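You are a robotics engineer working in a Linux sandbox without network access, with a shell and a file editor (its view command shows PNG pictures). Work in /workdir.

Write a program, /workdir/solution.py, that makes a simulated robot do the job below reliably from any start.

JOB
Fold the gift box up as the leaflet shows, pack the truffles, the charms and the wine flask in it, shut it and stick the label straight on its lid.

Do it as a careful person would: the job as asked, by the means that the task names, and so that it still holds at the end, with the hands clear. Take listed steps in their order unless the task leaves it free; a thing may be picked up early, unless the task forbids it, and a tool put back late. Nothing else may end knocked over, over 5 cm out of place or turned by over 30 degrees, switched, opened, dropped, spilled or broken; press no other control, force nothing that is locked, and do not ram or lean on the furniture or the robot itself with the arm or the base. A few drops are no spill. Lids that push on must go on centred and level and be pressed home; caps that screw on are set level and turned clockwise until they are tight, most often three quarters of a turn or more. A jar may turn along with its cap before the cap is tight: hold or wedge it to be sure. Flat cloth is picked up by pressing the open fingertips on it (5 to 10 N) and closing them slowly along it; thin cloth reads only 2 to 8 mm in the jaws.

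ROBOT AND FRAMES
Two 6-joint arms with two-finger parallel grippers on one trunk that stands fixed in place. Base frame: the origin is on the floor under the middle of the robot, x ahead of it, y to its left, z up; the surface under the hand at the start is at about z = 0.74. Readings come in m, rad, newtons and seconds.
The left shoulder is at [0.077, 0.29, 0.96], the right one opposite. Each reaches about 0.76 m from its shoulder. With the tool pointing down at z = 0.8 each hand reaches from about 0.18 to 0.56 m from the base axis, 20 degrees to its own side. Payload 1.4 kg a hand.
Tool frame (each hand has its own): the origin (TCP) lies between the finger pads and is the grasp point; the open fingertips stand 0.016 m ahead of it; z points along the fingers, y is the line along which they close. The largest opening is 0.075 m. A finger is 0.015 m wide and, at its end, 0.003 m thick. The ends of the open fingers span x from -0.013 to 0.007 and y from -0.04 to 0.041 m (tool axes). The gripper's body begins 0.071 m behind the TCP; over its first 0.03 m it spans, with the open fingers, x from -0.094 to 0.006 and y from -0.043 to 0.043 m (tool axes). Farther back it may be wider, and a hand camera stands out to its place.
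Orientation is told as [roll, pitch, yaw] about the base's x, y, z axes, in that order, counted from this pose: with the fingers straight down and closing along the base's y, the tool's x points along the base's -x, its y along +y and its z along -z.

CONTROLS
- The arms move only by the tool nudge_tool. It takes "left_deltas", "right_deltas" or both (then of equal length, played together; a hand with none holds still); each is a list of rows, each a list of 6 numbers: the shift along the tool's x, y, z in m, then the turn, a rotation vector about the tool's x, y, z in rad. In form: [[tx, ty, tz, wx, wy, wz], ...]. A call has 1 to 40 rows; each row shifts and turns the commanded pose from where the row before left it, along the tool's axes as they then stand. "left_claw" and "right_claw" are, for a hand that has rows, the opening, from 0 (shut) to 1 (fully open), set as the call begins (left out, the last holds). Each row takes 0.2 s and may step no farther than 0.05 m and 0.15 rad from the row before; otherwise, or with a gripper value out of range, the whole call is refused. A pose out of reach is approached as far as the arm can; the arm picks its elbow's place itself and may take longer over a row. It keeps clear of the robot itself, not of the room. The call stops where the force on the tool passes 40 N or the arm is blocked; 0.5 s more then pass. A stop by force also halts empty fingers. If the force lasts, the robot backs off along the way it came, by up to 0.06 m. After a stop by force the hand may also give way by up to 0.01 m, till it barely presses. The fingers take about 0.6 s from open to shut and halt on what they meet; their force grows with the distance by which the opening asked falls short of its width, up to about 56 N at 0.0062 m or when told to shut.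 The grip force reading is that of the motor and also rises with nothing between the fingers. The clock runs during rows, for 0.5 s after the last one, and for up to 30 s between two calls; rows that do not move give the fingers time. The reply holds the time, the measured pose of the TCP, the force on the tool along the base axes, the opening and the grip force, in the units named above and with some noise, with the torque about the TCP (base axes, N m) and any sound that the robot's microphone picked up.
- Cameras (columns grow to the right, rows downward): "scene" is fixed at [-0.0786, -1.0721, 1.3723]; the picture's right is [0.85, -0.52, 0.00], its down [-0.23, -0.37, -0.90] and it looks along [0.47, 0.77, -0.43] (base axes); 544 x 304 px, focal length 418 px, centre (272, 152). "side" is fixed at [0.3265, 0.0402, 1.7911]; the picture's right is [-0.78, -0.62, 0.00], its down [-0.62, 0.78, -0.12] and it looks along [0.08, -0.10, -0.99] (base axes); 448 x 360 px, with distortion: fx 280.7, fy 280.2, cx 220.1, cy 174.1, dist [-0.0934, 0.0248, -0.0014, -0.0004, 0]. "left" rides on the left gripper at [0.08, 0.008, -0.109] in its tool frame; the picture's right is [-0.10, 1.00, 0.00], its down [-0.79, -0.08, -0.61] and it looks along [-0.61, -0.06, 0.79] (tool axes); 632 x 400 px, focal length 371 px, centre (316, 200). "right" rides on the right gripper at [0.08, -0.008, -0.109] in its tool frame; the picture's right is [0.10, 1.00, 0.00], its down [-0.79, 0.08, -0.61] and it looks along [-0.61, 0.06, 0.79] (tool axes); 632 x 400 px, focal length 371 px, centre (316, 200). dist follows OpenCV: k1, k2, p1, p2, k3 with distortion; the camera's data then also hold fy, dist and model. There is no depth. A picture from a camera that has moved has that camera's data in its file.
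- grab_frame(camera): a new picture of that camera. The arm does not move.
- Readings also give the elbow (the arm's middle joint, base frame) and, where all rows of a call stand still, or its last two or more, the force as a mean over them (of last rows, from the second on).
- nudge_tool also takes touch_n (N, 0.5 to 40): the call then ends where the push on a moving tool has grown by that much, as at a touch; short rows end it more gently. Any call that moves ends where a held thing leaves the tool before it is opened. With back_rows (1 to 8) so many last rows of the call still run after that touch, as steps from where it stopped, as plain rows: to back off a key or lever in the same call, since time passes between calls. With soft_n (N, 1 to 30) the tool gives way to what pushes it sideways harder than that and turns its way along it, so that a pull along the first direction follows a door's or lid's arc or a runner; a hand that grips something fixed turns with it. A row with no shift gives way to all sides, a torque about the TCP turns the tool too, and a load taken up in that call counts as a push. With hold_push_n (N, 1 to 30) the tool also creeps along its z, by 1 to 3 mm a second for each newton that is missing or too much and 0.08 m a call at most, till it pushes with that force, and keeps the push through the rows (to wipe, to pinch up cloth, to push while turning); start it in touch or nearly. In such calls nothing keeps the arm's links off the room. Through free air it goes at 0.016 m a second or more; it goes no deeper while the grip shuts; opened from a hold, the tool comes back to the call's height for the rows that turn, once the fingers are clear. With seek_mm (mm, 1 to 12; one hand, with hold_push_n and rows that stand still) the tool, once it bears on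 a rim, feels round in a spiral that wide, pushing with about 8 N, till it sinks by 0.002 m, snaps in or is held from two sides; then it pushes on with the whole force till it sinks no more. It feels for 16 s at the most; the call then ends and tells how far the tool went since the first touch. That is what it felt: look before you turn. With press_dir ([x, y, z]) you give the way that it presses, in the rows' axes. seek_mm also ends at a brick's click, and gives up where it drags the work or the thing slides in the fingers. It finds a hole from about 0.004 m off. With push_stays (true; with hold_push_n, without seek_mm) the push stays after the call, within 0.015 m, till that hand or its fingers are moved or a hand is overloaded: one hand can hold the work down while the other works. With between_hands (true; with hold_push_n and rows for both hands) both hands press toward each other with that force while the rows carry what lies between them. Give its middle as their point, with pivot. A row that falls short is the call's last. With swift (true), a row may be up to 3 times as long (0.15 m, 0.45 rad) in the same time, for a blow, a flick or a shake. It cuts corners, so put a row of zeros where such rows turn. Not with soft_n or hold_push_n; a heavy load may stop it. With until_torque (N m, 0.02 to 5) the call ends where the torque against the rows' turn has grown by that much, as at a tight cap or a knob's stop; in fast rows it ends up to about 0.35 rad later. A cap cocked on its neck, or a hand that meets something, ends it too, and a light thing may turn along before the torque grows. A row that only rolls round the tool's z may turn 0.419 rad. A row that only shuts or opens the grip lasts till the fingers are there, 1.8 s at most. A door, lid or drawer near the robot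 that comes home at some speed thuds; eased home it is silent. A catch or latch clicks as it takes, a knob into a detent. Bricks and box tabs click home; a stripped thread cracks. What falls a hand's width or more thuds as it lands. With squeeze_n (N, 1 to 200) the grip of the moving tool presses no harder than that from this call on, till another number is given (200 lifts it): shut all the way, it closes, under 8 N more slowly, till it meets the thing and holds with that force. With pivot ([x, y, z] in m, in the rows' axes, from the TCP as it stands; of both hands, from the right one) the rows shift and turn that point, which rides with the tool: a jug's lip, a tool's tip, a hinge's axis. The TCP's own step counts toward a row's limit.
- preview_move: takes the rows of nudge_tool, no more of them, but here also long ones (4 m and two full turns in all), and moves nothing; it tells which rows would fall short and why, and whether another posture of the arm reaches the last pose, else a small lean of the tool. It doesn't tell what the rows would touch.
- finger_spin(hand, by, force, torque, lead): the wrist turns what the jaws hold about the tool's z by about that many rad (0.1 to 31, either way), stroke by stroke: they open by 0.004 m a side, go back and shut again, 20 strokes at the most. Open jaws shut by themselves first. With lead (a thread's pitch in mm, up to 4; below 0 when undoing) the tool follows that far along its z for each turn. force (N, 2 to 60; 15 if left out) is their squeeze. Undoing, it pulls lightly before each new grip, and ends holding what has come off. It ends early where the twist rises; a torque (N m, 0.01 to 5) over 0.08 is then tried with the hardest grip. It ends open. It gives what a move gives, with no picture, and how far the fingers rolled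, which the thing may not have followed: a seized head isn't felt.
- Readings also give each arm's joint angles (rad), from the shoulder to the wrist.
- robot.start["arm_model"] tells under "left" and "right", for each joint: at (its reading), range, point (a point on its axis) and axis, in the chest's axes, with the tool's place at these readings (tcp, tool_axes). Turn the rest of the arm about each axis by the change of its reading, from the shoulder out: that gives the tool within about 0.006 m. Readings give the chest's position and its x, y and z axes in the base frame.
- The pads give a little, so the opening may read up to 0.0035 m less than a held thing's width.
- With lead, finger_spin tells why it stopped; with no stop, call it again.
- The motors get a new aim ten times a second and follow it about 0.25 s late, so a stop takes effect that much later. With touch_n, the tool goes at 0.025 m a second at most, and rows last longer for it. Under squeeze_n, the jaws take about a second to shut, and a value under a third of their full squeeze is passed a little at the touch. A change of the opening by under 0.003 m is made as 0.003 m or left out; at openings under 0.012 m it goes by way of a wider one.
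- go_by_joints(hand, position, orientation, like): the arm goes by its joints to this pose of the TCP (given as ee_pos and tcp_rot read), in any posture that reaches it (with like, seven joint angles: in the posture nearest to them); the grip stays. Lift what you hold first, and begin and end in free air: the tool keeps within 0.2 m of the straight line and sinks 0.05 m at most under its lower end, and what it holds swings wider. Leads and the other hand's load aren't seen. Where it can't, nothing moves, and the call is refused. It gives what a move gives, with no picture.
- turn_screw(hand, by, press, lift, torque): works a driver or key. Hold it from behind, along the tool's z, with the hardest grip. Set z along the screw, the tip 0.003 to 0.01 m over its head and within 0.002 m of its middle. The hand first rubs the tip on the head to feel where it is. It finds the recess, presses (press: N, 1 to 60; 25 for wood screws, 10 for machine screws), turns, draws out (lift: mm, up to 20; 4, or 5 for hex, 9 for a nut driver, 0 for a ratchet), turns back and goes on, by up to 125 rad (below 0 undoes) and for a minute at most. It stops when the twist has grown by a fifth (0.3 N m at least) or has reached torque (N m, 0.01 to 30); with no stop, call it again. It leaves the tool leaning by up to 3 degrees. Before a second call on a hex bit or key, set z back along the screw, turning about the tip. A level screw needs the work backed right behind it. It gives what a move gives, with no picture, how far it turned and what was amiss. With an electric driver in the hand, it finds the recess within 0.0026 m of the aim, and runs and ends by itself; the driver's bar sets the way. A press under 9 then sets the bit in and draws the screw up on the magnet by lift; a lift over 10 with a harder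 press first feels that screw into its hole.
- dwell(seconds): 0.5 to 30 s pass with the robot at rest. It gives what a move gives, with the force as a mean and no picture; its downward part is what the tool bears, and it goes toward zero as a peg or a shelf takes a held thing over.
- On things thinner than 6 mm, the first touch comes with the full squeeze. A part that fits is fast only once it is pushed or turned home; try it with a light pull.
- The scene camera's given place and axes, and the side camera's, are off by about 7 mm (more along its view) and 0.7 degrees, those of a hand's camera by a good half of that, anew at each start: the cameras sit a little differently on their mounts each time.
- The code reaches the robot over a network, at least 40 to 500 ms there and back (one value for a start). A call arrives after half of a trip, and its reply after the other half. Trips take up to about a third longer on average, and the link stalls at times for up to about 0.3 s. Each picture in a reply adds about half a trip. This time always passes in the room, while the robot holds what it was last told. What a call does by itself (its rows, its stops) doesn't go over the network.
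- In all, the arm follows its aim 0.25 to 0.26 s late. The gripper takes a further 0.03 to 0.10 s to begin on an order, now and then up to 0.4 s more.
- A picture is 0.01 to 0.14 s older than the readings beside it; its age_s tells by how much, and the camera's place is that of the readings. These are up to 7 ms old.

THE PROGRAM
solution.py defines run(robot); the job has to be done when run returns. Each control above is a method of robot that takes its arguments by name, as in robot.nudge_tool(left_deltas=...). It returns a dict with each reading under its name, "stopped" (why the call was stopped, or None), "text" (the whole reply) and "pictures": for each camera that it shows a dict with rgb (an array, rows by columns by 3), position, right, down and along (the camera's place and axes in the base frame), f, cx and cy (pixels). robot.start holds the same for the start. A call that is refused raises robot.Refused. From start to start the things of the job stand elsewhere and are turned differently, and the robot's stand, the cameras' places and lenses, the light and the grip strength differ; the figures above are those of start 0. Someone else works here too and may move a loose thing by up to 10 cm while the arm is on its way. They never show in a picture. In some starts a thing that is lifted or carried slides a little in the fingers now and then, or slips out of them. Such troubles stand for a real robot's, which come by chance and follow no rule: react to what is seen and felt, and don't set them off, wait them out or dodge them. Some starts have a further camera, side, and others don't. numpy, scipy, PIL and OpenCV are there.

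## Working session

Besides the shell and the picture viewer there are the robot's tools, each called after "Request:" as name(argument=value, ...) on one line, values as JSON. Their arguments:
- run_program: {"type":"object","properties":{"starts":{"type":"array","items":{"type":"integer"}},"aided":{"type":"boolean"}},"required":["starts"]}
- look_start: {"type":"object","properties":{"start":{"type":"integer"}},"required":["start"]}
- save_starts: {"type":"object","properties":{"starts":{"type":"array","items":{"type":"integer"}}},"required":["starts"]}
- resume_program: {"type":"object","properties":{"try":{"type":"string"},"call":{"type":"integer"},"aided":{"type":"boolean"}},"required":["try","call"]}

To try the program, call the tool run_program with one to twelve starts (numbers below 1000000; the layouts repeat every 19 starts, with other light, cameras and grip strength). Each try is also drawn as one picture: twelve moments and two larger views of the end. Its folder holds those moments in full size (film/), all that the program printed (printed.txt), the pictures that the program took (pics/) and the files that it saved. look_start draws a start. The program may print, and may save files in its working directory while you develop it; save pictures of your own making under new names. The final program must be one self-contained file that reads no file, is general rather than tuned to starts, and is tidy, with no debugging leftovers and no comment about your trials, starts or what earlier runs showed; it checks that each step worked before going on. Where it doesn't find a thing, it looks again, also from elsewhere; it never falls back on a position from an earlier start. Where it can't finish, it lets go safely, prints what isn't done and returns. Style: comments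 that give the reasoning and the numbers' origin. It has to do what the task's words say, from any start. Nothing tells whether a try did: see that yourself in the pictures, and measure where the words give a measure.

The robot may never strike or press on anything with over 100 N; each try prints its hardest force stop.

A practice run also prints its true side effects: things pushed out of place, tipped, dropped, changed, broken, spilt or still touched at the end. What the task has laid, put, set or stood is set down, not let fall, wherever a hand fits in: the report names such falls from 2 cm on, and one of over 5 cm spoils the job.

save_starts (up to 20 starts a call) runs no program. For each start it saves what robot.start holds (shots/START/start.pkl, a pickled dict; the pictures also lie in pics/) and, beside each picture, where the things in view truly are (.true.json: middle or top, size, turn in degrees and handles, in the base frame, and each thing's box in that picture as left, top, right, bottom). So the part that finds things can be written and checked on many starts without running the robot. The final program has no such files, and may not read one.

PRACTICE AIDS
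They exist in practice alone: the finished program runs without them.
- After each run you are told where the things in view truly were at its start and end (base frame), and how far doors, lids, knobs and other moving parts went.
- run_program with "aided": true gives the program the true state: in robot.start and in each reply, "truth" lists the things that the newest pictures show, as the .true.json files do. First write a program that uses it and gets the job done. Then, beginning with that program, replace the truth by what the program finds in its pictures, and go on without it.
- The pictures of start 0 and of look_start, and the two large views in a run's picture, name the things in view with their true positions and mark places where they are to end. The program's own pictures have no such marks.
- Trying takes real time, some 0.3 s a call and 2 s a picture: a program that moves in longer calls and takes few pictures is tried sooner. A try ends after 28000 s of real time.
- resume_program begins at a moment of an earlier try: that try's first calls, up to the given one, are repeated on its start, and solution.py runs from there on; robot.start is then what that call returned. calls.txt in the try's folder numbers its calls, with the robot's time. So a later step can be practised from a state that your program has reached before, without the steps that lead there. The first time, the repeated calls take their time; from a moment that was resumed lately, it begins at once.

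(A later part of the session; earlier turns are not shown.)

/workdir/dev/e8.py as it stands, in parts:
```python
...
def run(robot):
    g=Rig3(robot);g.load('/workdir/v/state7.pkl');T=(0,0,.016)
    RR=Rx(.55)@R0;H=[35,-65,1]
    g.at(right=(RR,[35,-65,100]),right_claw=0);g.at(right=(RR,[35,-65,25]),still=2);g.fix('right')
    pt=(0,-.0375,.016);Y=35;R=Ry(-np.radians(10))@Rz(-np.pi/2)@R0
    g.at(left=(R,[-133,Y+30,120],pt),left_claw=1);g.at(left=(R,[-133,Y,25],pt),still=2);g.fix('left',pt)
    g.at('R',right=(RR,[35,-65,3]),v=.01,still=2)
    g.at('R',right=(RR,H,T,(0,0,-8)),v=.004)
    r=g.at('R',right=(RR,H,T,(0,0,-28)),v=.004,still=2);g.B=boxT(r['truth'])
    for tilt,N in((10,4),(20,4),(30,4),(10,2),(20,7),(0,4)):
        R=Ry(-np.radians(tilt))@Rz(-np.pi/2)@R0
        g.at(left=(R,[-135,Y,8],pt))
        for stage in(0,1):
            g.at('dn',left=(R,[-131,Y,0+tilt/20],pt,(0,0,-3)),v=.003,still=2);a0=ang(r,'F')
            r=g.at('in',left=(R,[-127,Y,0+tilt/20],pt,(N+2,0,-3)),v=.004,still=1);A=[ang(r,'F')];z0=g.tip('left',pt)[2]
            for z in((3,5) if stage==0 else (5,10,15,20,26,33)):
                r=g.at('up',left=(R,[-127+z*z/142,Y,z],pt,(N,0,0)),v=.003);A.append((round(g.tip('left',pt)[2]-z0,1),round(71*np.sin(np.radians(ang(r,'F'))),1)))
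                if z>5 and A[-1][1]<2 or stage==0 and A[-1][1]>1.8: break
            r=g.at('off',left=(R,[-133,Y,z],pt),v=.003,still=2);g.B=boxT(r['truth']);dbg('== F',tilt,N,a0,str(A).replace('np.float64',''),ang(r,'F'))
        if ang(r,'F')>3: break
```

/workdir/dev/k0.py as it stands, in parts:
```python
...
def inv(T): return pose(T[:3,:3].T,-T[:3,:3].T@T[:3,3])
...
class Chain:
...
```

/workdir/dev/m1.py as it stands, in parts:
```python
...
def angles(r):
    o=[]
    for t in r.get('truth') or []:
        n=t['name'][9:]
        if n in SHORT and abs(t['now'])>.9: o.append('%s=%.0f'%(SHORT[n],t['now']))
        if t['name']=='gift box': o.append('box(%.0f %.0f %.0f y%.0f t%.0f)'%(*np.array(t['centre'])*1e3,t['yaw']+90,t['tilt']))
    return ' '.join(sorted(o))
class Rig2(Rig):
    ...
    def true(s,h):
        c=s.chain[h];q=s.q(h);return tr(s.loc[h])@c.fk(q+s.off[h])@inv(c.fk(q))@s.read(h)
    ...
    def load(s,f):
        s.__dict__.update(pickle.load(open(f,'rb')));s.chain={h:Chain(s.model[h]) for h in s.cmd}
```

View /workdir/start0/pics/000_scene.png

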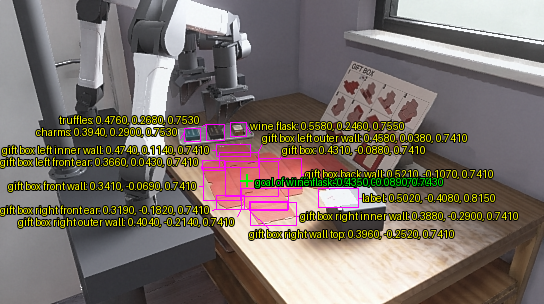

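View /workdir/start0/pics/000_side.png

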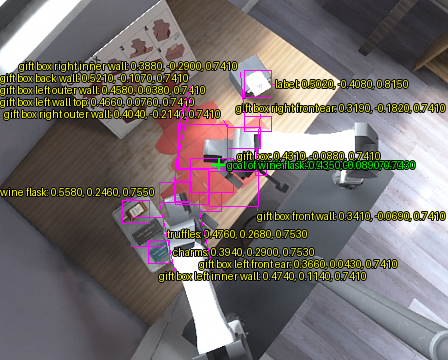

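```bash
cd /workdir; cat > /tmp/a.py <<'E'
import sys;sys.path.insert(0,'dev')
from k0 import *
np.set_printoptions(precision=3,suppress=True,linewidth=170)
s=pickle.load(open('v/state7.pkl','rb'))
for h in('left','right'):
    c=Chain(s['model'][h]);Ti=inv(c.T0)
    print(h,np.degrees(c.rng).round().tolist())
    for a,p in zip(c.ax,c.pt): print((Ti[:3,:3]@a),(Ti@np.r_[p,1])[:3],p)
    print(np.degrees(s['off'][h]),s['X'][h][:3,3])
print(s['B'])
d=pickle.load(open('shots/7/start.pkl','rb'));print(d.keys())
import json
for t in json.load(open('shots/7/pics/000_scene.true.json'))[:30] if isinstance(json.load(open('shots/7/pics/000_scene.true.json')),list) else [json.load(open('shots/7/pics/000_scene.true.json'))]: print(str(t)[:420])
E
python3 /tmp/a.py
```

```text
left [[-148.0, 173.0], [-88.0, 118.0], [2.0, 175.0], [-88.0, 88.0], [2.0, 178.0], [-118.0, 118.0]]
[0.    0.006 1.   ] [0.269 0.081 0.077] [0.06  0.3   0.919]
[-0.248  0.969 -0.005] [0.249 0.076 0.036] [0.079 0.295 0.96 ]
[-0.248  0.969 -0.005] [ 0.2    0.062 -0.223] [0.129 0.282 1.219]
[-0.248  0.969 -0.005] [-0.044 -0.    -0.24 ] [0.372 0.219 1.237]
[-0.969 -0.248  0.   ] [-0.082 -0.01  -0.166] [0.411 0.209 1.163]
[ 0. -0. -1.] [-0.044 -0.    -0.131] [0.373 0.219 1.127]
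[-1.311  0.503  0.556  0.333 -2.287  0.403] [ 0.08   0.008 -0.111]
right [[-148.0, 173.0], [-88.0, 118.0], [2.0, 175.0], [-88.0, 88.0], [2.0, 178.0], [-118.0, 118.0]]
[-0.002  0.002 -1.   ] [ 0.208 -0.243  0.088] [ 0.06  -0.3    0.919]
[0.694 0.72  0.   ] [ 0.193 -0.229  0.047] [ 0.074 -0.286  0.96 ]
[0.694 0.72  0.   ] [ 0.136 -0.173 -0.204] [ 0.132 -0.231  1.212]
[0.694 0.72  0.   ] [-0.044  0.    -0.24 ] [ 0.311 -0.058  1.248]
[ 0.72  -0.694 -0.   ] [-0.072  0.027 -0.166] [ 0.34  -0.03   1.175]
[-0. -0.  1.] [-0.044 -0.    -0.131] [ 0.311 -0.058  1.139]
[-0.256 -0.021  1.258 -0.309  0.761 -0.057] [ 0.075 -0.011 -0.106]
[[ 0.939 -0.344  0.     0.383]
 [ 0.344  0.939  0.     0.024]
 [ 0.     0.     1.     0.74 ]
 [ 0.     0.     0.     1.   ]]
dict_keys(['stopped', 'text', 'time_s', 'left_ee_pos', 'left_tcp_rot', 'left_force', 'left_moment', 'left_width', 'left_grip_force', 'left_joint angles', 'left_elbow', 'right_ee_pos', 'right_tcp_rot', 'right_force', 'right_moment', 'right_width', 'right_grip_force', 'right_joint angles', 'right_elbow', 'chest position', 'chest axes', 'pictures', 'arm_model'])
{'time_s': 0.0, 'things': [{'name': 'gift box', 'centre': [0.383, 0.024, 0.741], 'size': [0.186, 0.113, 0.003], 'yaw': -70.0, 'tilt': 0, 'foot_top_z': [0.74, 0.743], 'box': [218, 183, 293, 215]}, {'name': 'truffles', 'centre': [0.388, 0.352, 0.753], 'size': [0.105, 0.05, 0.017], 'yaw': 74.0, 'tilt': 0, 'foot_top_z': [0.745, 0.762], 'box': [228, 152, 249, 165]}, {'name': 'gift box inside', 'top': [0.387, 0.026, 0.743]
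```

```bash
mkdir -p /workdir/src; cd /workdir; cat > src/a_geom.py <<'E'
import cv2
import numpy as np
from scipy.ndimage import map_coordinates
from scipy.optimize import least_squares
from scipy.spatial.transform import Rotation

# Lengths are in mm and angles in degrees, unless a name says otherwise.
# The "box frame" has its origin under the middle of the box's floor, X toward
# the lid (away from the robot), Y to the left and Z up from the table.
LEFT, RIGHT = 1, -1
NAME = {LEFT: "left", RIGHT: "right"}
TABLE_Z = 740.0
FINGERS_DOWN = np.diag([-1.0, 1.0, -1.0])
TIP = np.array([0.0, 0.0, 16.0])        # end of the shut fingers, tool frame
OPENING = 75.0


# ---------------------------------------------------------------- rigid motions

def expm(rotvec):
    return cv2.Rodrigues(np.asarray(rotvec, float))[0]


def logm(R):
    return Rotation.from_matrix(R).as_rotvec()


def pose(R=None, p=(0, 0, 0)):
    T = np.eye(4)
    if R is not None:
        T[:3, :3] = R
    T[:3, 3] = p
    return T


def inv(T):
    return pose(T[:3, :3].T, -T[:3, :3].T @ T[:3, 3])


def apply(T, points):
    return np.asarray(points, float) @ T[:3, :3].T + T[:3, 3]


def turn_z(angle):
    return expm([0, 0, np.radians(angle)])


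def planar(x, y, yaw, z=TABLE_Z):
    return pose(turn_z(yaw), (x, y, z))


def yaw_of(T):
    return np.degrees(np.arctan2(T[1, 0], T[0, 0]))


def cosd(a):
    return np.cos(np.radians(a))


def sind(a):
    return np.sin(np.radians(a))


def attitude(yaw, lean_x=0.0, lean_y=0.0):
    """Fingers down and turned by yaw; then the wrist leans toward +X and +Y."""
    return expm(np.radians([-lean_y, lean_x, 0])) @ turn_z(yaw) @ FINGERS_DOWN


class Chain:
    """One arm's kinematics, from the model that the robot gives at the start."""
    JOINTS = [0, 1, 3, 4, 5, 6]         # the third of the seven readings is a dummy

    def __init__(self, model, chest):
        self.at = np.array(model["at"])[self.JOINTS]
        self.range = np.array(model["range"])[self.JOINTS]
        self.points = apply(chest, 1e3 * np.array(model["point"])[self.JOINTS])
        axes = np.array(model["axis"])[self.JOINTS] @ chest[:3, :3].T
        self.axes = axes / np.linalg.norm(axes, axis=1)[:, None]
        R = Rotation.from_matrix(np.array(model["tool_axes"]).T).as_matrix()
        self.tool = chest @ pose(R, 1e3 * np.array(model["tcp"]))

    def forward(self, q):
        """The tool's pose, the Jacobian and a point on each joint's axis."""
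        T, axes, points = np.eye(4), [], []
        for axis, point, angle in zip(self.axes, self.points, q - self.at):
            axes.append(T[:3, :3] @ axis)
            points.append(apply(T, point))
            R = expm(axis * angle)
            T = T @ pose(R, point - R @ point)
        T, axes, points = T @ self.tool, np.array(axes), np.array(points)
        return T, np.vstack([np.cross(axes, T[:3, 3] - points).T, axes.T]), points

    def inverse(self, goal, q):
        """Joint angles for a pose, searched from q, and what is left over in mm."""
        scale = np.array([1, 1, 1, 300, 300, 300.0])
        for _ in range(40):
            T, J, _ = self.forward(q)
            e = scale * np.r_[goal[:3, 3] - T[:3, 3], logm(goal[:3, :3] @ T[:3, :3].T)]
            if np.abs(e).max() < 0.01:
                break
            J = J * scale[:, None]
            step = np.linalg.solve(J.T @ J + 10 * np.eye(6), J.T @ e)
            q = np.clip(q + step * min(1, 0.4 / np.abs(step).max()), *self.range.T)
        return q, np.linalg.norm(e)


# ---------------------------------------------------------------- the box blank

def _both(half):
    return half + [(x, -y) for x, y in half[::-1]]


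def _make_panels():
    """name: (parent, point on the crease, axis that folds it up, flat outline)."""
    panels = {
        "floor": (None, None, None, _both([(-56.5, 93.4), (56.5, 93.4)])),
        "front": ("floor", (-56.5, 0), (0, 1), _both([(-127.5, 90), (-56.5, 90)])),
        "back": ("floor", (56.5, 0), (0, -1), _both([(56.5, 90), (127.5, 90)])),
        "lid": ("back", (127.5, 0), (0, -1), _both([(127.5, 82), (237, 82)])),
        "tuck": ("lid", (237, 0), (0, -1),
                 _both([(237, 77), (278, 77), (289, 74), (297, 66), (300, 55)])),
    }
    ear = [(60, 90), (60, 140.5), (110, 140.5), (123.5, 117), (125.5, 90)]
    wing = [(129, 82), (130.5, 92), (135, 103), (142, 114), (151, 125), (162, 135),
            (175, 144), (208, 144), (230, 82)]
    for s in (LEFT, RIGHT):
        for name, parent, y, outline in (
                ("front ear", "front", 90, [(-x, y) for x, y in ear]),
                ("back ear", "back", 90, ear),
                ("wing", "lid", 82, wing),
                ("outer", "floor", 93.4, [(-58, 93.4), (-58, 164.4), (58, 164.4), (58, 93.4)]),
                ("top", ("outer", s), 164.4, [(-56, 164.4), (-55, 171.2), (55, 171.2), (56, 164.4)]),
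                ("inner", ("top", s), 171.2,
                 [(-55, 171.2), (-51.5, 239.5), (51.5, 239.5), (55, 171.2)])):
            panels[name, s] = (parent, (0, s * y), (s, 0), [(u, s * v) for u, v in outline])
    return panels


PANELS = _make_panels()


def panel_poses(angles):
    """For each panel, the motion from its flat place to its folded one."""
    poses = {}
    for name, (parent, point, axis, _) in PANELS.items():
        if parent is None:
            poses[name] = np.eye(4)
            continue
        R = expm(np.radians(angles.get(name, 0.0)) * np.array([*axis, 0.0]))
        p = np.array([*point, 1.0])
        poses[name] = poses[parent] @ pose(R, p - R @ p)
    return poses
E
cat > tools/chk.py <<'E'
import sys,pickle;sys.path.insert(0,'/workdir/src')
from a_geom import *
from scipy.spatial import ConvexHull,cKDTree
np.set_printoptions(precision=1,floatmode='fixed',suppress=True,linewidth=170)
_m=pickle.load(open('/workdir/v/state7.pkl','rb'))['model'];CH={s:Chain(_m[NAME[s]],pose(None,(0,0,960))) for s in(1,-1)}
def hullpts(V,step=4):
    V=np.array(V,float);H=ConvexHull(V);o=[]
    for t in V[H.simplices]:
        n=int(max(np.linalg.norm(t-np.roll(t,1,0),axis=1))/step)+1
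        o+=[t[0]+(t[1]-t[0])*i/n+(t[2]-t[0])*j/n for i in range(n+1) for j in range(n+1-i)]
    o=np.array(o);return o[np.unique((o/step*1.5).round(),axis=0,return_index=True)[1]]
def boxp(x,y,z): return [(a,b,c) for a in x for b in y for c in z]
SEC=[(16,-6,3),(0,-19,6),(-10,-28,11),(-21,-37,17),(-41,-63,25),(-54,-92,25)]
FING=np.vstack([hullpts([(x,y,z) for z,xs,t in SEC[i:i+2] for x in(xs,5.5) for y in(0,t if x>0 or z>-5 else t*.6)],2.5) for i in range(5)])
BODY=np.vstack([hullpts(boxp((-92,6),(-50,50),(-55,-80)),5),hullpts(boxp((-94,6),(-43,43),(-71,-101)),5),
  hullpts([(-44+30*cosd(a),30*sind(a),z) for a in range(0,360,30) for z in(-80,-200)],6),hullpts(boxp((64,96),(-24,24),(-93,-127)),5),hullpts(boxp((0,70),(-15,15),(-105,-125)),6)])
def handpts(w): return np.vstack([FING+[0,w/2,0],(FING+[0,w/2,0])*[1,-1,1],BODY])
def armpts(s,T,B):
    q,e=CH[s].inverse(B@T,CH[s].at);P=apply(inv(B),CH[s].forward(q)[2]);return q,e,np.vstack([np.linspace(P[2],P[3],14),np.linspace(P[3],apply(T,(-44,0,-170)),5)])
def pdist(name,T,P):
    L=apply(inv(T),P);O=np.array(PANELS[name][3],float);A=O[None];D=np.roll(O,-1,0)[None]-A;R=L[:,None,:2]-A
    t=np.clip((R*D).sum(2)/(D*D).sum(2),0,1);d=np.linalg.norm(R-t[...,None]*D,axis=2).min(1)
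    c=D[...,0]*R[...,1]-D[...,1]*R[...,0];ins=(c>=0).all(1)|(c<=0).all(1)
    return np.hypot(np.where(ins,0,d),L[:,2]-1)
def nm(n): return n if isinstance(n,str) else n[0].replace(' ear','E')+'LR'[n[1]<0]
def tool(R,p,pt=TIP): return pose(R,p)@pose(None,-np.array(pt,float))
def check(ang,hands,B=None,lim=12,skip=18):
    """hands={s:(T,width)}; prints near things. points within `skip` of the tip plane are reported separately"""
    B=planar(340,0,0) if B is None else B;PP=panel_poses(ang);o=[];C={}
    for s,(T,w) in hands.items():
        H=handpts(w);P=apply(T,H);far=H[:,2]<16-skip;q,e,A=armpts(s,T,B);C[s]=(P,A);r=[]
        mg=np.degrees(np.minimum(q-CH[s].range[:,0],CH[s].range[:,1]-q))
        if e>1 or mg.min()<6: r.append('REACH e%.0f j%d:%.0f'%(e,mg.argmin()+1,mg.min()))
        if P[far,2].min()<lim-4: r.append('table:%.0f'%P[far,2].min())
        W=apply(B,P);sh=W[W[:,2]<880,0].min() if (W[:,2]<880).any() else 999
        if sh<150: r.append('shelf:%.0f'%(sh-120))
        for n in PANELS:
            d=pdist(n,PP[n],P);da=pdist(n,PP[n],A).min()-38;k=np.where(far,d,99).argmin()
            if d[k]<lim: r.append('%s:%.0f@%d,%d,%d'%(nm(n),d[k],*H[k]))
            elif d.min()<lim/2: r.append('(%s:%.0f)'%(nm(n),d.min()))
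            if da<lim: r.append('%s:arm%.0f'%(nm(n),da))
        o.append('LR'[s<0]+' '+' '.join(r))
    if len(C)==2:
        d=cKDTree(C[1][0]).query(C[-1][0])[0].min();d=min(d,cKDTree(C[1][1]).query(C[-1][1])[0].min()-76,*[cKDTree(C[s][0]).query(C[-s][1])[0].min()-38 for s in C]);o.append('hands:%.0f'%d)
    return ' | '.join(o)
def draw(scenes,out='/workdir/v/a.png',views=((0,0),(90,0),(0,90)),sc=.62,cols=None):
    rows=[]
    for ang,hands in scenes:
        ims=[];PP=panel_poses(ang)
        for az,el in views:
            V=np.array([[sind(az),-cosd(az),0],[-cosd(az)*sind(el),-sind(az)*sind(el),-cosd(el)]]);im=np.full((250,330,3),255,'u1');c=np.array([165,125+95*cosd(el)])
            f=lambda P:(np.asarray(P)@V.T*sc+c).astype('i4')
            for s,(T,w) in hands.items():
                for u in f(apply(T,handpts(w))[::2]):
                    if 0<=u[0]<330 and 0<=u[1]<250: im[u[1],u[0]]=(200,80,0) if s>0 else(0,150,0)
            for n in PANELS: cv2.polylines(im,[f(apply(PP[n],[(*p,1) for p in PANELS[n][3]]))],True,(0,0,220),1,cv2.LINE_AA)
            ims.append(im)
        rows.append(np.hstack(ims))
    cv2.imwrite(out,np.vstack(rows))
E
cat > /tmp/a.py <<'E'
import sys;sys.path.insert(0,'tools')
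from chk import *
A={'front':82,'back':82,('front ear',1):80,('back ear',1):80,('outer',1):90,('top',1):90,('inner',1):20}
H={1:(tool(attitude(0,-20,20),(0,60,80)),0),-1:(tool(attitude(0,-20,-30),(0,-40,2)),0)}
print(check(A,H))
A2={'back':140}
H2={1:(tool(attitude(-90,0,30),(-10,120,60)),0),-1:(tool(attitude(90,0,-30),(0,-200,2)),75)}
print(check(A2,H2))
draw([(A,H),(A2,H2)])
E
python3 /tmp/a.py
```

```text
L  | R floor:11@5,-7,-2 back:9@-85,-15,-51 lid:5@-92,-1,-54 backER:1@-88,-50,-55 wingR:2@-92,-22,-55 | hands:90
L wingL:8@5,-7,-2 | R (innerR:0) | hands:238
```

View /workdir/v/a.png

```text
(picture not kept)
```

```bash
cd /workdir; ls src tools
python3 - <<'E'
import pickle,glob
d=pickle.load(open('/workdir/shots/7/start.pkl','rb'))
print(d['text'][:1500])
import json
for t in json.load(open('/workdir/shots/7/pics/000_scene.true.json'))['things'][2:9]: print(t)
E
tail -3 runs/022_start7/calls.txt; sed -n 17,22p runs/012_start7/calls.txt | cut -c1-200
```

```text
src:
a_geom.py

tools:
__pycache__
cal1.py
cal2.py
cal3.py
cal4.py
chk.py
fit0.py
half.json
kin.py
mkstate.py
mont.py
mos.py
rect.py
tips.py
up.py
time_s: 0.0
left_ee_pos: [0.3287, 0.2181, 0.9963]
left_tcp_rot: [-0.005, 0.0, -0.004]
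left_force: [-0.1, -0.2, 0.0]
left_moment: [-0.01, 0.02, 0.0]
left_width: 0.075
left_grip_force: 0.0
left_joint angles: [0.253, 0.195, 0.0, 1.546, 1.398, 1.566, 0.25]
left_elbow: [0.129, 0.2821, 1.2191]
right_ee_pos: [0.2676, -0.0576, 1.0081]
right_tcp_rot: [0.002, -0.002, 0.0]
right_force: [-0.6, -0.1, 0.1]
right_moment: [0.04, 0.02, -0.01]
right_width: 0.075
right_grip_force: 0.0
right_joint angles: [0.766, 0.305, 0.0, 1.36, 1.475, 1.571, 0.766]
right_elbow: [0.131, -0.2309, 1.212]
chest position: [-0.0, 0.0001, 0.9599]
chest axes: [[1.0, -0.0004, 0.0], [0.0004, 1.0, 0.0], [0.0, 0.0, 1.0]]
{'name': 'gift box inside', 'top': [0.387, 0.026, 0.743], 'size': [0.142, 0.086], 'yaw': -70.0}
{'name': 'charms', 'centre': [0.47, 0.328, 0.753], 'size': [0.08, 0.05, 0.016], 'yaw': 74.0, 'tilt': 0, 'foot_top_z': [0.745, 0.761], 'box': [256, 153, 274, 165]}
{'name': 'wine flask', 'centre': [0.307, 0.376, 0.755], 'size': [0.046, 0.1, 0.02], 'yaw': 164.0, 'tilt': 0, 'foot_top_z': [0.745, 0.765], 'box': [205, 151, 223, 164]}
{'name': 'label', 'centre': [0.395, -0.358, 0.815], 'size': [0.07, 0.08, 0.0], 'yaw': -105.0, 'tilt': 0, 'foot_top_z': [0.814, 0.816], 'box': [270, 230, 324, 251]}
{'name': 'gift box left inner wall', 'centre': [0.313, 0.218, 0.741], 'handles': [[0.303, 0.244, 0.741]], 'moves': 'turns', 'axis': [0.94, 0.34, 0.0], 'pivot': [0.325, 0.185, 0.741], 'now': 0.0, 'shut_open': [90.0, 0.0], 'box': [198, 170, 240, 183]}
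{'name': 'gift box left wall top', 'centre': [0.326, 0.182, 0.741], 'moves': 'turns', 'axis': [0.94, 0.34, 0.0], 'pivot': [0.327, 0.179, 0.741], 'now': 0.0, 'shut_open': [90.0, 0.0], 'box': [207, 176, 242, 183]}
{'name': 'gift box left outer wall', 'centre': [0.339, 0.146, 0.741], 'moves': 'turns', 'axis': [0.94, 0.34, 0.0], 'pivot': [0.351, 0.112, 0.741], 'now': -0.0, 'shut_open': [90.0, 0.0], 'box': [206, 176, 254, 192]}
96 153.9 s nudge_tool
97 155.0 s nudge_tool
98 157.5 s nudge_tool
17 27.2 s nudge_tool
18 27.4 s grab_frame
19 30.7 s nudge_tool
20 33.0 s nudge_tool
21 35.5 s nudge_tool
22 35.6 s grab_frame
```

```bash
cd /workdir; cat > src/b_arm.py <<'E'


# ---------------------------------------------------------------- moving the arms

# Joint stiffness in N mm/rad: the motors' gains (from the lag of the readings
# under load), less a quarter for the links' own flex.
STIFFNESS = 0.75e3 * np.array([300, 330, 400, 17, 14, 10.0])


class Way:
    """A waypoint: the tool's point `point` is at p, and exerts `force` (N) there.

    `step` is the travel per row of 0.2 s on the way to it, `rest` the rows spent there.
    """

    def __init__(self, R, p, point=TIP, force=(0, 0, 0), step=40.0, rest=0):
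        self.R, self.p = R, np.array(p, float)
        self.point, self.force = np.array(point, float), np.array(force, float)
        self.step, self.rest = step, rest

    def pose(self):
        return pose(self.R, self.p - self.R @ self.point)

    def within(self, frame):
        R = frame[:3, :3]
        return Way(R @ self.R, apply(frame, self.p), self.point, R @ self.force,
                   self.step, self.rest)

    def rows_from(self, last):
        travel = np.linalg.norm(self.p - apply(last.pose(), self.point))
        turn = np.linalg.norm(logm(last.R.T @ self.R))
        load = np.linalg.norm(self.force - last.force)
        return max(1, int(np.ceil(max(travel / self.step, turn / 0.125, load / 8) - 1e-6)))

    def blend(self, last, t):
        start = apply(last.pose(), self.point)
        return Way(last.R @ expm(t * logm(last.R.T @ self.R)), start + t * (self.p - start),
                   self.point, last.force + t * (self.force - last.force))


class Arm:
    """One arm: what it was told, what it reads and where it truly is."""

    def __init__(self, side, reply):
        self.side, self.name = side, NAME[side]
        chest = pose(np.array(reply["chest axes"]).T, 1e3 * np.array(reply["chest position"]))
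        self.chain = Chain(reply["arm_model"][self.name], chest)
        self.offsets = np.zeros(6)      # true joint angles less the readings
        self.shift = np.zeros(3)        # what is left over near the present work
        self.mount = None               # the hand camera's pose in the tool frame
        self.update(reply)
        self.rebase()

    def update(self, reply):
        R = Rotation.from_euler("xyz", reply[self.name + "_tcp_rot"]).as_matrix()
        self.read = pose(R @ FINGERS_DOWN, 1e3 * np.array(reply[self.name + "_ee_pos"]))
        self.q = np.array(reply[self.name + "_joint angles"])[Chain.JOINTS]
        self.width = 1e3 * reply[self.name + "_width"]
        self.felt = np.array(reply[self.name + "_force"])

    def rebase(self):
        """After a stop the robot counts its rows from where the tool has got to."""
        self.told, self.q_told = self.read, self.q + self.offsets
        T = self.true()
        self.way = Way(T[:3, :3], apply(T, TIP))

    def true(self):
        T = self.chain.forward(self.q + self.offsets)[0]
        return pose(None, self.shift) @ T @ inv(self.chain.forward(self.q)[0]) @ self.read

    def command(self, way):
        """The pose to ask for: the soft joints must be aimed past a point to push on it."""
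        q, _ = self.chain.inverse(pose(None, -self.shift) @ way.pose(), self.q_told)
        self.q_told = q
        wrench = np.r_[way.force, np.cross(way.R @ way.point, way.force)]
        q = q + self.chain.forward(q)[1].T @ wrench / STIFFNESS
        return self.chain.forward(q - self.offsets)[0]


class Rig:
    """Plays lists of waypoints on one arm or both."""

    def __init__(self, robot):
        self.robot = robot
        self.arm = {s: Arm(s, robot.start) for s in NAME}

    def call(self, tool, **arguments):
        reply = getattr(self.robot, tool)(**arguments)
        for arm in self.arm.values():
            arm.update(reply)
        return reply

    def play(self, paths, frame=np.eye(4), opening=None, **options):
        """Moves through paths = {side: [Way, ...]}; tells whether nothing stopped it.

        Two paths run in step, waypoint by waypoint. `opening` = {side: mm} is set first.
        """
        poses = {s: [self.arm[s].told] for s in paths}
        for k in range(max(map(len, paths.values()))):
            ways = {s: path[k].within(frame) if k < len(path) else self.arm[s].way
                    for s, path in paths.items()}
            n = max(way.rows_from(self.arm[s].way) for s, way in ways.items())
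            rest = max(path[k].rest for path in paths.values() if k < len(path))
            for s, way in ways.items():
                arm = self.arm[s]
                poses[s] += [arm.command(way.blend(arm.way, (i + 1) / n)) for i in range(n)]
                poses[s] += [poses[s][-1]] * rest
                arm.way = way
        rows = self._rows(poses)
        for s, width in (opening or {}).items():
            options[NAME[s] + "_claw"] = float(np.clip(width / OPENING, 0, 1))
        for first in range(0, len(rows[next(iter(paths))]), 40):
            deltas = {NAME[s] + "_deltas": rows[s][first:first + 40] for s in paths}
            reply = self.call("nudge_tool", **deltas, **options)
            short = [s for s in paths if NAME[s] + " hand out of reach" in reply["text"]]
            if reply["stopped"] or short:
                for s in paths:
                    if reply["stopped"] or s in short:
                        self.arm[s].rebase()
                    else:
                        self.arm[s].told = self._after(poses[s][0], rows[s][:first + 40])
                return False
        for s in paths:
            self.arm[s].told = poses[s][-1]
        return True

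    @staticmethod
    def _rows(poses):
        """Steps between successive poses, split where one is too long for a row."""
        rows = {s: [] for s in poses}
        for k in range(1, len(next(iter(poses.values())))):
            steps = {s: inv(p[k - 1]) @ p[k] for s, p in poses.items()}
            n = max(1 + int(max(np.linalg.norm(d[:3, 3]) / 49,
                                np.linalg.norm(logm(d[:3, :3])) / 0.148))
                    for d in steps.values())
            for s, d in steps.items():
                turn = logm(d[:3, :3]) / n
                rows[s] += [[*map(float, expm(-turn * i) @ d[:3, 3] / n / 1e3), *map(float, turn)]
                            for i in range(n)]
        return rows

    @staticmethod
    def _after(T, rows):
        for row in rows:
            T = T @ pose(expm(row[3:]), 1e3 * np.array(row[:3]))
        return T

    def move(self, side, ways, frame=np.eye(4), opening=None, **options):
        opening = None if opening is None else {side: opening}
        return self.play({side: ways}, frame, opening, **options)
E
cat > src/x_dev.py <<'E'

import pickle,sys
np.set_printoptions(precision=1,floatmode='fixed',suppress=True,linewidth=170)
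LOG=open('dbg.txt','w')
def dbg(*a): print(*a,file=LOG,flush=True)
SHORT={'front wall':('F','front'),'back wall':('B','back'),'lid':('L','lid'),'tuck flap':('T','tuck')}
for s_ in NAME:
    for n_,k_,p_ in(('front ear','fe','front ear'),('back ear','be','back ear'),('outer wall','o','outer'),('wall top','t','top'),('inner wall','i','inner'),('lid wing','w','wing')): SHORT[NAME[s_]+' '+n_]=(NAME[s_][0]+k_,(p_,s_))
def truth_text(tr):
    o=[]
    for t in tr or []:
        n=t['name'][9:]
        if n in SHORT and abs(t['now'])>1.9: o.append('%s=%.0f'%(SHORT[n][0],t['now']))
        if t['name']=='gift box': o.append('box(%.0f %.0f %.0f y%.0f t%.0f)'%(*np.array(t['centre'])*1e3,t['yaw']+90,t['tilt']))
    return ' '.join(sorted(o))
def truth_box(tr):
    T={t['name']:t for t in tr};b=T['gift box'];return planar(b['centre'][0]*1e3,b['centre'][1]*1e3,b['yaw']+90)
class Dev(Rig):
    """truth-driven rig for experiments"""
    def __init__(s,robot,f=None):
        s.robot=robot;s.truth=robot.start.get('truth');s.ang={}
        if f and f.startswith('cal'):
            st=pickle.load(open('/workdir/v/state%s.pkl'%f[3:],'rb'));r=dict(robot.start);r['arm_model']=st['model'];s.arm={k:Arm(k,r) for k in NAME}
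            for k,a in s.arm.items():
                a.offsets=st['off'][a.name];a.mount=pose(st['X'][a.name][:3,:3],st['X'][a.name][:3,3]*1e3);a.rebase();c=st['cmd'][a.name];a.told=pose(c[:3,:3],c[:3,3]*1e3)
        elif f: s.arm=pickle.load(open('/workdir/runs/%s.pkl'%f,'rb'));s.arm={k:s.unp(v) for k,v in s.arm.items()}
        s.B=truth_box(s.truth)
    def unp(s,d):
        a=Arm.__new__(Arm);a.__dict__.update(d);c=Chain.__new__(Chain);c.__dict__.update(d['chain']);a.chain=c;w=Way.__new__(Way);w.__dict__.update(d['way']);a.way=w;return a
    def save(s,name):
        pickle.dump({k:dict(a.__dict__,chain=a.chain.__dict__,way=a.way.__dict__) for k,a in s.arm.items()},open(name+'.pkl','wb'));dbg('SAVED',name,'call',s.robot._n)
    def call(s,tool,**k):
        r=Rig.call(s,tool,**k) if tool!='grab_frame' else s.robot.grab_frame(**k)
        s.truth=r.get('truth') or s.truth;s.reply=r
        for t in s.truth:
            if t['name'][9:] in SHORT: s.ang[SHORT[t['name'][9:]][0]]=t['now']
        ex=[l for l in r['text'].split('\n') if not l.startswith(('left_','right_','chest','time_s','left joints','right joints','stops so far'))]
        if ex and tool!='grab_frame': dbg('   !!',' '.join(ex)[:230])
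        return r
    def snap(s,c='scene'): return s.call('grab_frame',camera=c)['pictures'][c]
    def rebox(s): s.B=truth_box(s.truth)
    def tip(s,k,pt=None): return apply(inv(s.B)@s.arm[k].true(),s.arm[k].way.point if pt is None else pt)
    def go(s,tag,k,ways,opening=None,**o):
        P=k if isinstance(k,dict) else {k:ways if isinstance(ways,list) else [ways]}
        ok=s.play(P,s.B,opening if isinstance(opening,dict) or opening is None else {k:opening},**o)
        if tag is not None: dbg(tag,*['%s %s F%s w%.0f'%('LR'[h<0],s.tip(h),(s.B[:3,:3].T@s.arm[h].felt).round().astype(int),s.arm[h].width) for h in P],truth_text(s.truth))
        return ok
    def touch(s,k,R,xy,z0=0,pt=TIP,F=8):
        """press on a known height and correct the arm's z"""
        s.go(None,k,[Way(R,(*xy,z0+8),pt),Way(R,(*xy,z0),pt,step=5),Way(R,(*xy,z0),pt,(0,0,-F),rest=2)])
        a=s.arm[k];T=a.true();low=min(apply(T,(x,g*(a.width/2+y),16))[2] for x in(-6,5.5) for g in(-1,1) for y in(0,2.5))-TABLE_Z
        dz=z0-low-.13*max(a.felt[2],0);a.shift[2]+=dz;dbg('  touch',k,'dz %.1f Fz %.1f'%(dz,a.felt[2]))
E
cat > tools/mk.sh <<'E'
#!/bin/sh
# mk.sh experiment.py  -> solution.py
cd /workdir; cat src/a_geom.py src/b_arm.py src/x_dev.py "$@" > solution.py; python3 -m py_compile solution.py
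E
chmod +x tools/mk.sh
cat > /tmp/a.py <<'E'
import sys;sys.path.insert(0,'tools')
from chk import *
pad=(0,37.5,16)
hold={-1:(tool(attitude(90,0,-25),(0,-20,1.5)),60)}
for xc in(300,320,340):
  B=planar(xc,0,0)
  for th in(0,20,40,60,70,80):
    r=200-56.5;p=(56.5+r*cosd(th),144,r*sind(th))
    print(xc,th,check({'back':th},{1:(tool(attitude(0,-min(40,th*.6),15),p,pad),75),**hold},B))
E
python3 /tmp/a.py
```

```text
300 0 L (wingL:1) | R (floor:0) | hands:97
300 20 L (wingL:0) | R (floor:0) | hands:91
300 40 L (wingL:0) | R (floor:0) | hands:90
300 60 L (wingL:0) | R (floor:0) | hands:73
300 70 L (wingL:0) | R (floor:0) | hands:64
300 80 L lid:11@-20,-37,-2 tuck:10@-20,-37,-2 (wingL:0) | R (floor:0) back:10@5,-55,-41 | hands:58
320 0 L (wingL:1) | R (floor:0) | hands:97
320 20 L (wingL:0) | R (floor:0) | hands:91
320 40 L (wingL:0) | R (floor:0) | hands:90
320 60 L (wingL:0) | R (floor:0) | hands:73
320 70 L (wingL:0) | R (floor:0) | hands:64
320 80 L lid:11@-20,-37,-2 tuck:10@-20,-37,-2 (wingL:0) | R (floor:0) back:10@5,-55,-41 | hands:58
340 0 L REACH e4 j3:0 (wingL:1) | R (floor:0) | hands:97
340 20 L (wingL:0) | R (floor:0) | hands:91
340 40 L (wingL:0) | R (floor:0) | hands:90
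340 60 L (wingL:0) | R (floor:0) | hands:73
340 70 L (wingL:0) | R (floor:0) | hands:64
340 80 L lid:11@-20,-37,-2 tuck:10@-20,-37,-2 (wingL:0) | R (floor:0) back:10@5,-55,-41 | hands:58
```

```bash
cd /workdir; cat > dev/f1.py <<'E'
def drag(g,k,goal,R,p):
    for i in range(2):
        g.rebox();d=inv(g.B)@goal
        if np.linalg.norm(d[:2,3])<4 and abs(yaw_of(d))<1.5: break
        w=g.arm[k].way.within(inv(g.B));g.go('drag',k,Way(d[:3,:3]@w.R,apply(d,w.p),force=(0,0,-7),step=25,rest=1))
    g.rebox()
def run(robot):
    g=Dev(robot,'cal7');H=attitude(90,0,-25);hp=(0,-20,2)
    g.go('',{RIGHT:[Way(H,(0,-20,150)),Way(H,(0,-20,40))],LEFT:[Way(attitude(0,0,15),(0,230,200))]},None,opening={RIGHT:60})
    g.touch(RIGHT,H,(0,-20),1.5);g.go('hold',RIGHT,Way(H,hp,force=(0,0,-7)))
    drag(g,RIGHT,planar(315,10,0),H,hp)
    w=g.arm[RIGHT].way.within(inv(g.B));g.go('hold',RIGHT,Way(w.R,w.p,force=(0,0,-22)));g.rebox();g.snap()
    pad=(0,37.5,16);R=attitude(0,0,15);X=198
    g.go('',LEFT,[Way(R,(X,156,80),pad),Way(R,(X,156,20),pad)],opening=75)
    g.touch(LEFT,R,(X,154),0,pad,5);g.save('s1')
    g.go('in',LEFT,[Way(R,(X,144,.7),pad,(0,0,-3),step=6),Way(R,(X,144,.7),pad,(0,-5,-3),rest=1)])
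    r=X-56.5
    for ths in((4,8,14,20),(30,40,50),(60,70)):
        g.go('up',LEFT,[Way(attitude(0,-min(40,th*.6),15),(56.5+r*cosd(th),141,r*sind(th)+6),pad,(0,-5,0)) for th in ths])
    g.snap()
E
tools/mk.sh dev/f1.py
```

```text
(no output)
```

Request:
resume_program(try="012_start7", call=19, aided=true)

```text
start 7: the program ran to its end; ended at 53 s after 14 calls; force stops 0; side effects: gift box front is still touched; picture: runs/023_start7/film.png
truly, at the start (base frame, m): gift box middle [0.383, 0.024, 0.741], turned -70.0 degrees; truffles middle [0.388, 0.352, 0.753], turned 74.0 degrees; gift box inside top [0.387, 0.026, 0.743], turned -70.0 degrees; charms middle [0.47, 0.328, 0.753], turned 74.0 degrees; wine flask middle [0.307, 0.376, 0.755], turned 164.0 degrees; label middle [0.395, -0.358, 0.815], turned -105.0 degrees; gift box left inner wall middle [0.313, 0.218, 0.741], turned to 0.0 degrees (shut 90.0, open 0.0); gift box left wall top middle [0.326, 0.182, 0.741], turned to 0.0 degrees (shut 90.0, open 0.0); gift box left outer wall middle [0.339, 0.146, 0.741], turned to -0.0 degrees (shut 90.0, open 0.0); gift box front wall middle [0.297, -0.007, 0.741], turned to 0.0 degrees (shut 90.0, open 0.0); gift box right front ear middle [0.338, -0.115, 0.741], turned to -0.0 degrees (shut 90.0, open 0.0); gift box left back ear middle [0.429, 0.164, 0.741], turned to 0.0 degrees (shut 90.0, open 0.0); gift box left front ear middle [0.259, 0.101, 0.741], turned to -0.0 degrees (shut 90.0, open 0.0); gift tray middle [0.388, 0.352, 0.746], turned 74.0 degrees; gift box right outer wall middle [0.428, -0.097, 0.741], turned to -0.0 degrees (shut 90.0, open 0.0); gift box left lid wing middle [0.517, 0.189, 0.741],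 turned to 0.0 degrees (shut 90.0, open 0.0)
truly, at the end (base frame, m): gift box middle [0.318, 0.027, 0.742], turned -78.0 degrees; truffles middle [0.388, 0.352, 0.753], turned 74.0 degrees; gift box inside top [0.321, 0.028, 0.743], turned -78.0 degrees; charms middle [0.47, 0.328, 0.753], turned 74.0 degrees; wine flask middle [0.307, 0.376, 0.755], turned 164.0 degrees; label middle [0.395, -0.358, 0.815], turned -105.0 degrees; gift box front wall middle [0.228, 0.007, 0.741], turned to 0.4 degrees (shut 90.0, open 0.0); gift box right front ear middle [0.254, -0.105, 0.742], turned to 0.1 degrees (shut 90.0, open 0.0); gift box right outer wall middle [0.345, -0.099, 0.742], turned to 0.3 degrees (shut 90.0, open 0.0); gift box back wall middle [0.408, 0.047, 0.742], turned to -0.6 degrees (shut 90.0, open 0.0); gift box right wall top middle [0.354, -0.137, 0.742], turned to -0.0 degrees (shut 90.0, open 0.0); gift box right back ear middle [0.431, -0.066, 0.742], turned to 0.0 degrees (shut 90.0, open 0.0); gift box left front ear middle [0.204, 0.12, 0.742], turned to 0.3 degrees (shut 90.0, open 0.0); gift box left outer wall middle [0.29, 0.153, 0.742], turned to 0.3 degrees (shut 90.0, open 0.0); gift box left back ear middle [0.381, 0.159, 0.742], turned to 0.0 degrees (shut 90.0, open 0.0); gift box right inner wall middle [0.362, -0.174, 0.743], turned to -0.0 degrees (shut 90.0, open 0.0)
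truly, parts that move: gift box left inner wall turns from 90 (shut) to 0 (open) degrees: 0 at the start, 0 to 0 on the way, 0 at the end; gift box left wall top turns from 90 (shut) to 0 (open) degrees: 0 at the start, 0 to 0 on the way, 0 at the end; gift box left outer wall turns from 90 (shut) to 0 (open) degrees: -0 at the start, -0 to 0.3 on the way, 0.3 at the end; gift box front wall turns from 90 (shut) to 0 (open) degrees: 0 at the start, 0 to 0.4 on the way, 0.4 at the end; gift box right front ear turns from 90 (shut) to 0 (open) degrees: -0 at the start, -0 to 0.1 on the way, 0.1 at the end; gift box left back ear turns from 90 (shut) to 0 (open) degrees: 0 at the start, 0 to 0 on the way, 0 at the end; gift box left front ear turns from 90 (shut) to 0 (open) degrees: -0 at the start, -0 to 0.3 on the way, 0.3 at the end; gift box right outer wall turns from 90 (shut) to 0 (open) degrees: -0 at the start, -0 to 0.3 on the way, 0.3 at the end
```

```bash
cd /workdir; cat $(ls -d runs/*|tail -1)/dbg.txt
```

```text
 R [  0.0 -20.4  40.7] F[0 0 1] w60 L [ -0.3 230.9 200.1] F[-1  1  0] w75 box(383 24 741 y20 t0)
  touch -1 dz 2.0 Fz 10.6
hold R [ -1.4 -21.5   2.6] F[ 0 -1 13] w60 box(383 24 741 y20 t0)
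drag R [-50.7  -9.0   6.7] F[ 6 -2 11] w60 box(353 28 741 y17 t0)
drag R [-74.1 -14.2   6.6] F[ 3 -2 10] w60 box(321 30 741 y15 t0)
hold R [-47.7 -29.5   3.0] F[ 5 -2 23] w59 box(320 30 742 y15 t0)
 L [199.4 154.9  21.0] F[0 1 1] w75 box(320 30 742 y15 t0)
  touch 1 dz 4.0 Fz 0.2
SAVED s1 call 10
in L [200.7 134.3  -0.2] F[0 3 0] w75 box(318 28 742 y13 t0)
up L [192.3 122.3  58.0] F[ 4 -2 -1] w75 box(318 27 742 y12 t0)
up L [149.6 116.7 120.9] F[ 2 -1 -1] w75 box(318 27 742 y12 t0)
up L [106.2 116.8 146.1] F[ 2 -2  1] w75 box(318 27 742 y12 t0)
```

View /workdir/runs/023_start7/film.png

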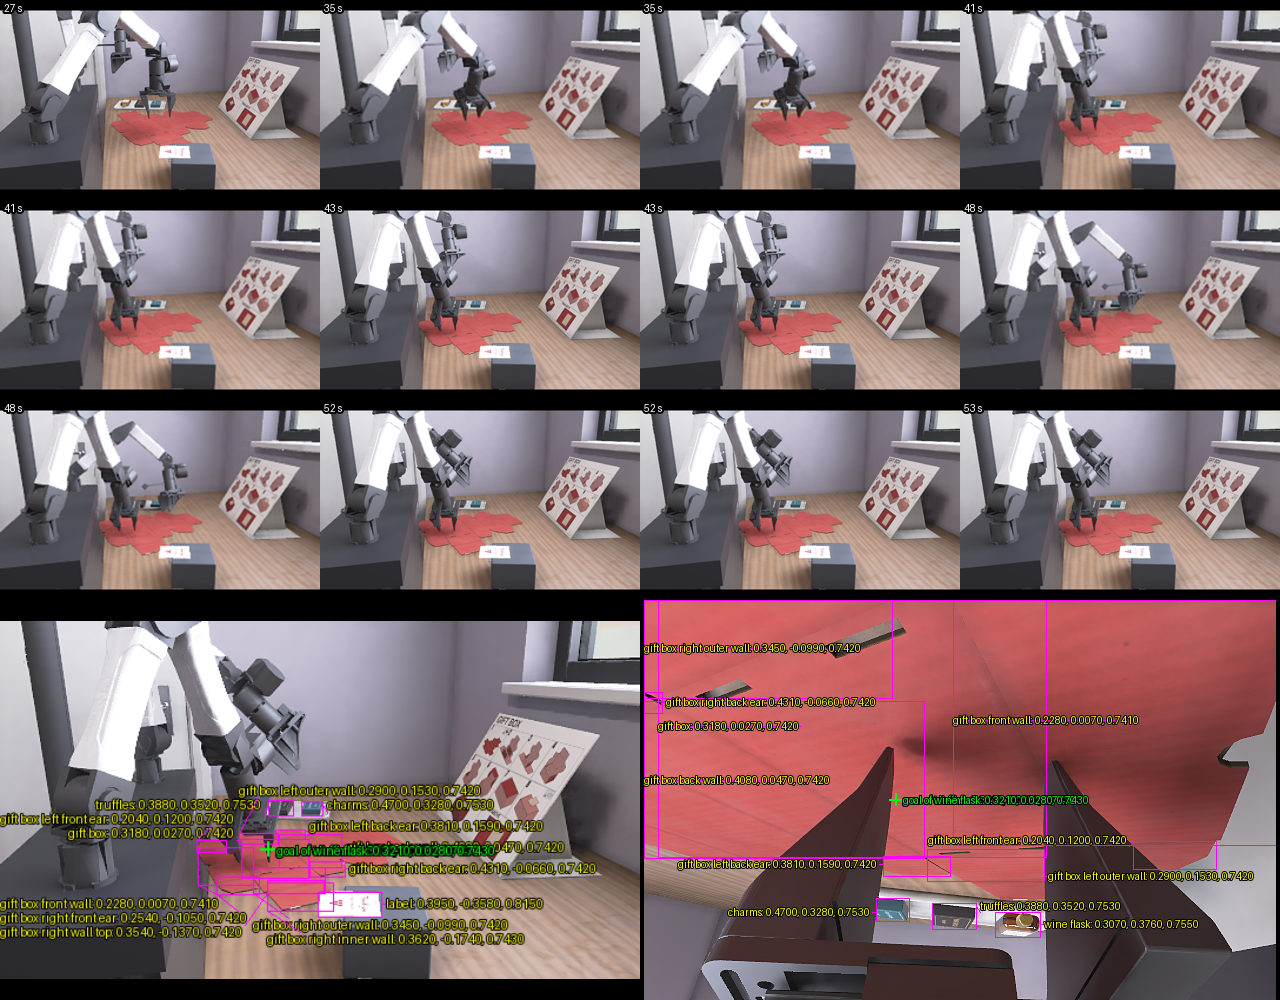

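```bash
cd /workdir; cat > dev/f2.py <<'E'
def run(robot):
    g=Dev(robot,'cal7');d=1
    g.go(None,{RIGHT:[Way(attitude(90),(0,-20,150)),Way(attitude(90),(0,0,40))],LEFT:[Way(attitude(0,0,15),(0,330,200))]},None,opening={RIGHT:60})
    for w,lx,ly,F in((60,0,0,6),(60,0,0,2),(60,0,0,15),(60,0,5,6),(60,0,-5,6),(60,0,15,6),(60,0,-25,6),(0,0,0,6),(0,20,0,6),(0,0,25,6),(0,0,-25,6)):
        g.rebox();R=attitude(90,lx,ly);z=1.5+.1*abs(ly)
        g.go(None,RIGHT,Way(R,(0,0,20),rest=2),opening=w);g.touch(RIGHT,R,(0,0),1.5,F=6)
        g.go(None,RIGHT,Way(R,(0,0,z),force=(0,0,-F),rest=1));g.rebox();p0=g.tip(RIGHT)
        g.go(None,RIGHT,Way(R,(0,-d*45,z),force=(0,0,-F),step=10,rest=1));f=g.B[:3,:3].T@g.arm[RIGHT].felt
        dbg('==',w,lx,ly,F,'hand',g.tip(RIGHT)-p0,'box',(inv(g.B)@truth_box(g.truth))[:2,3],'F',f)
        g.go(None,RIGHT,Way(R,(0,-d*45,20)));d=-d
E
tools/mk.sh dev/f2.py
```

```text
(no output)
```

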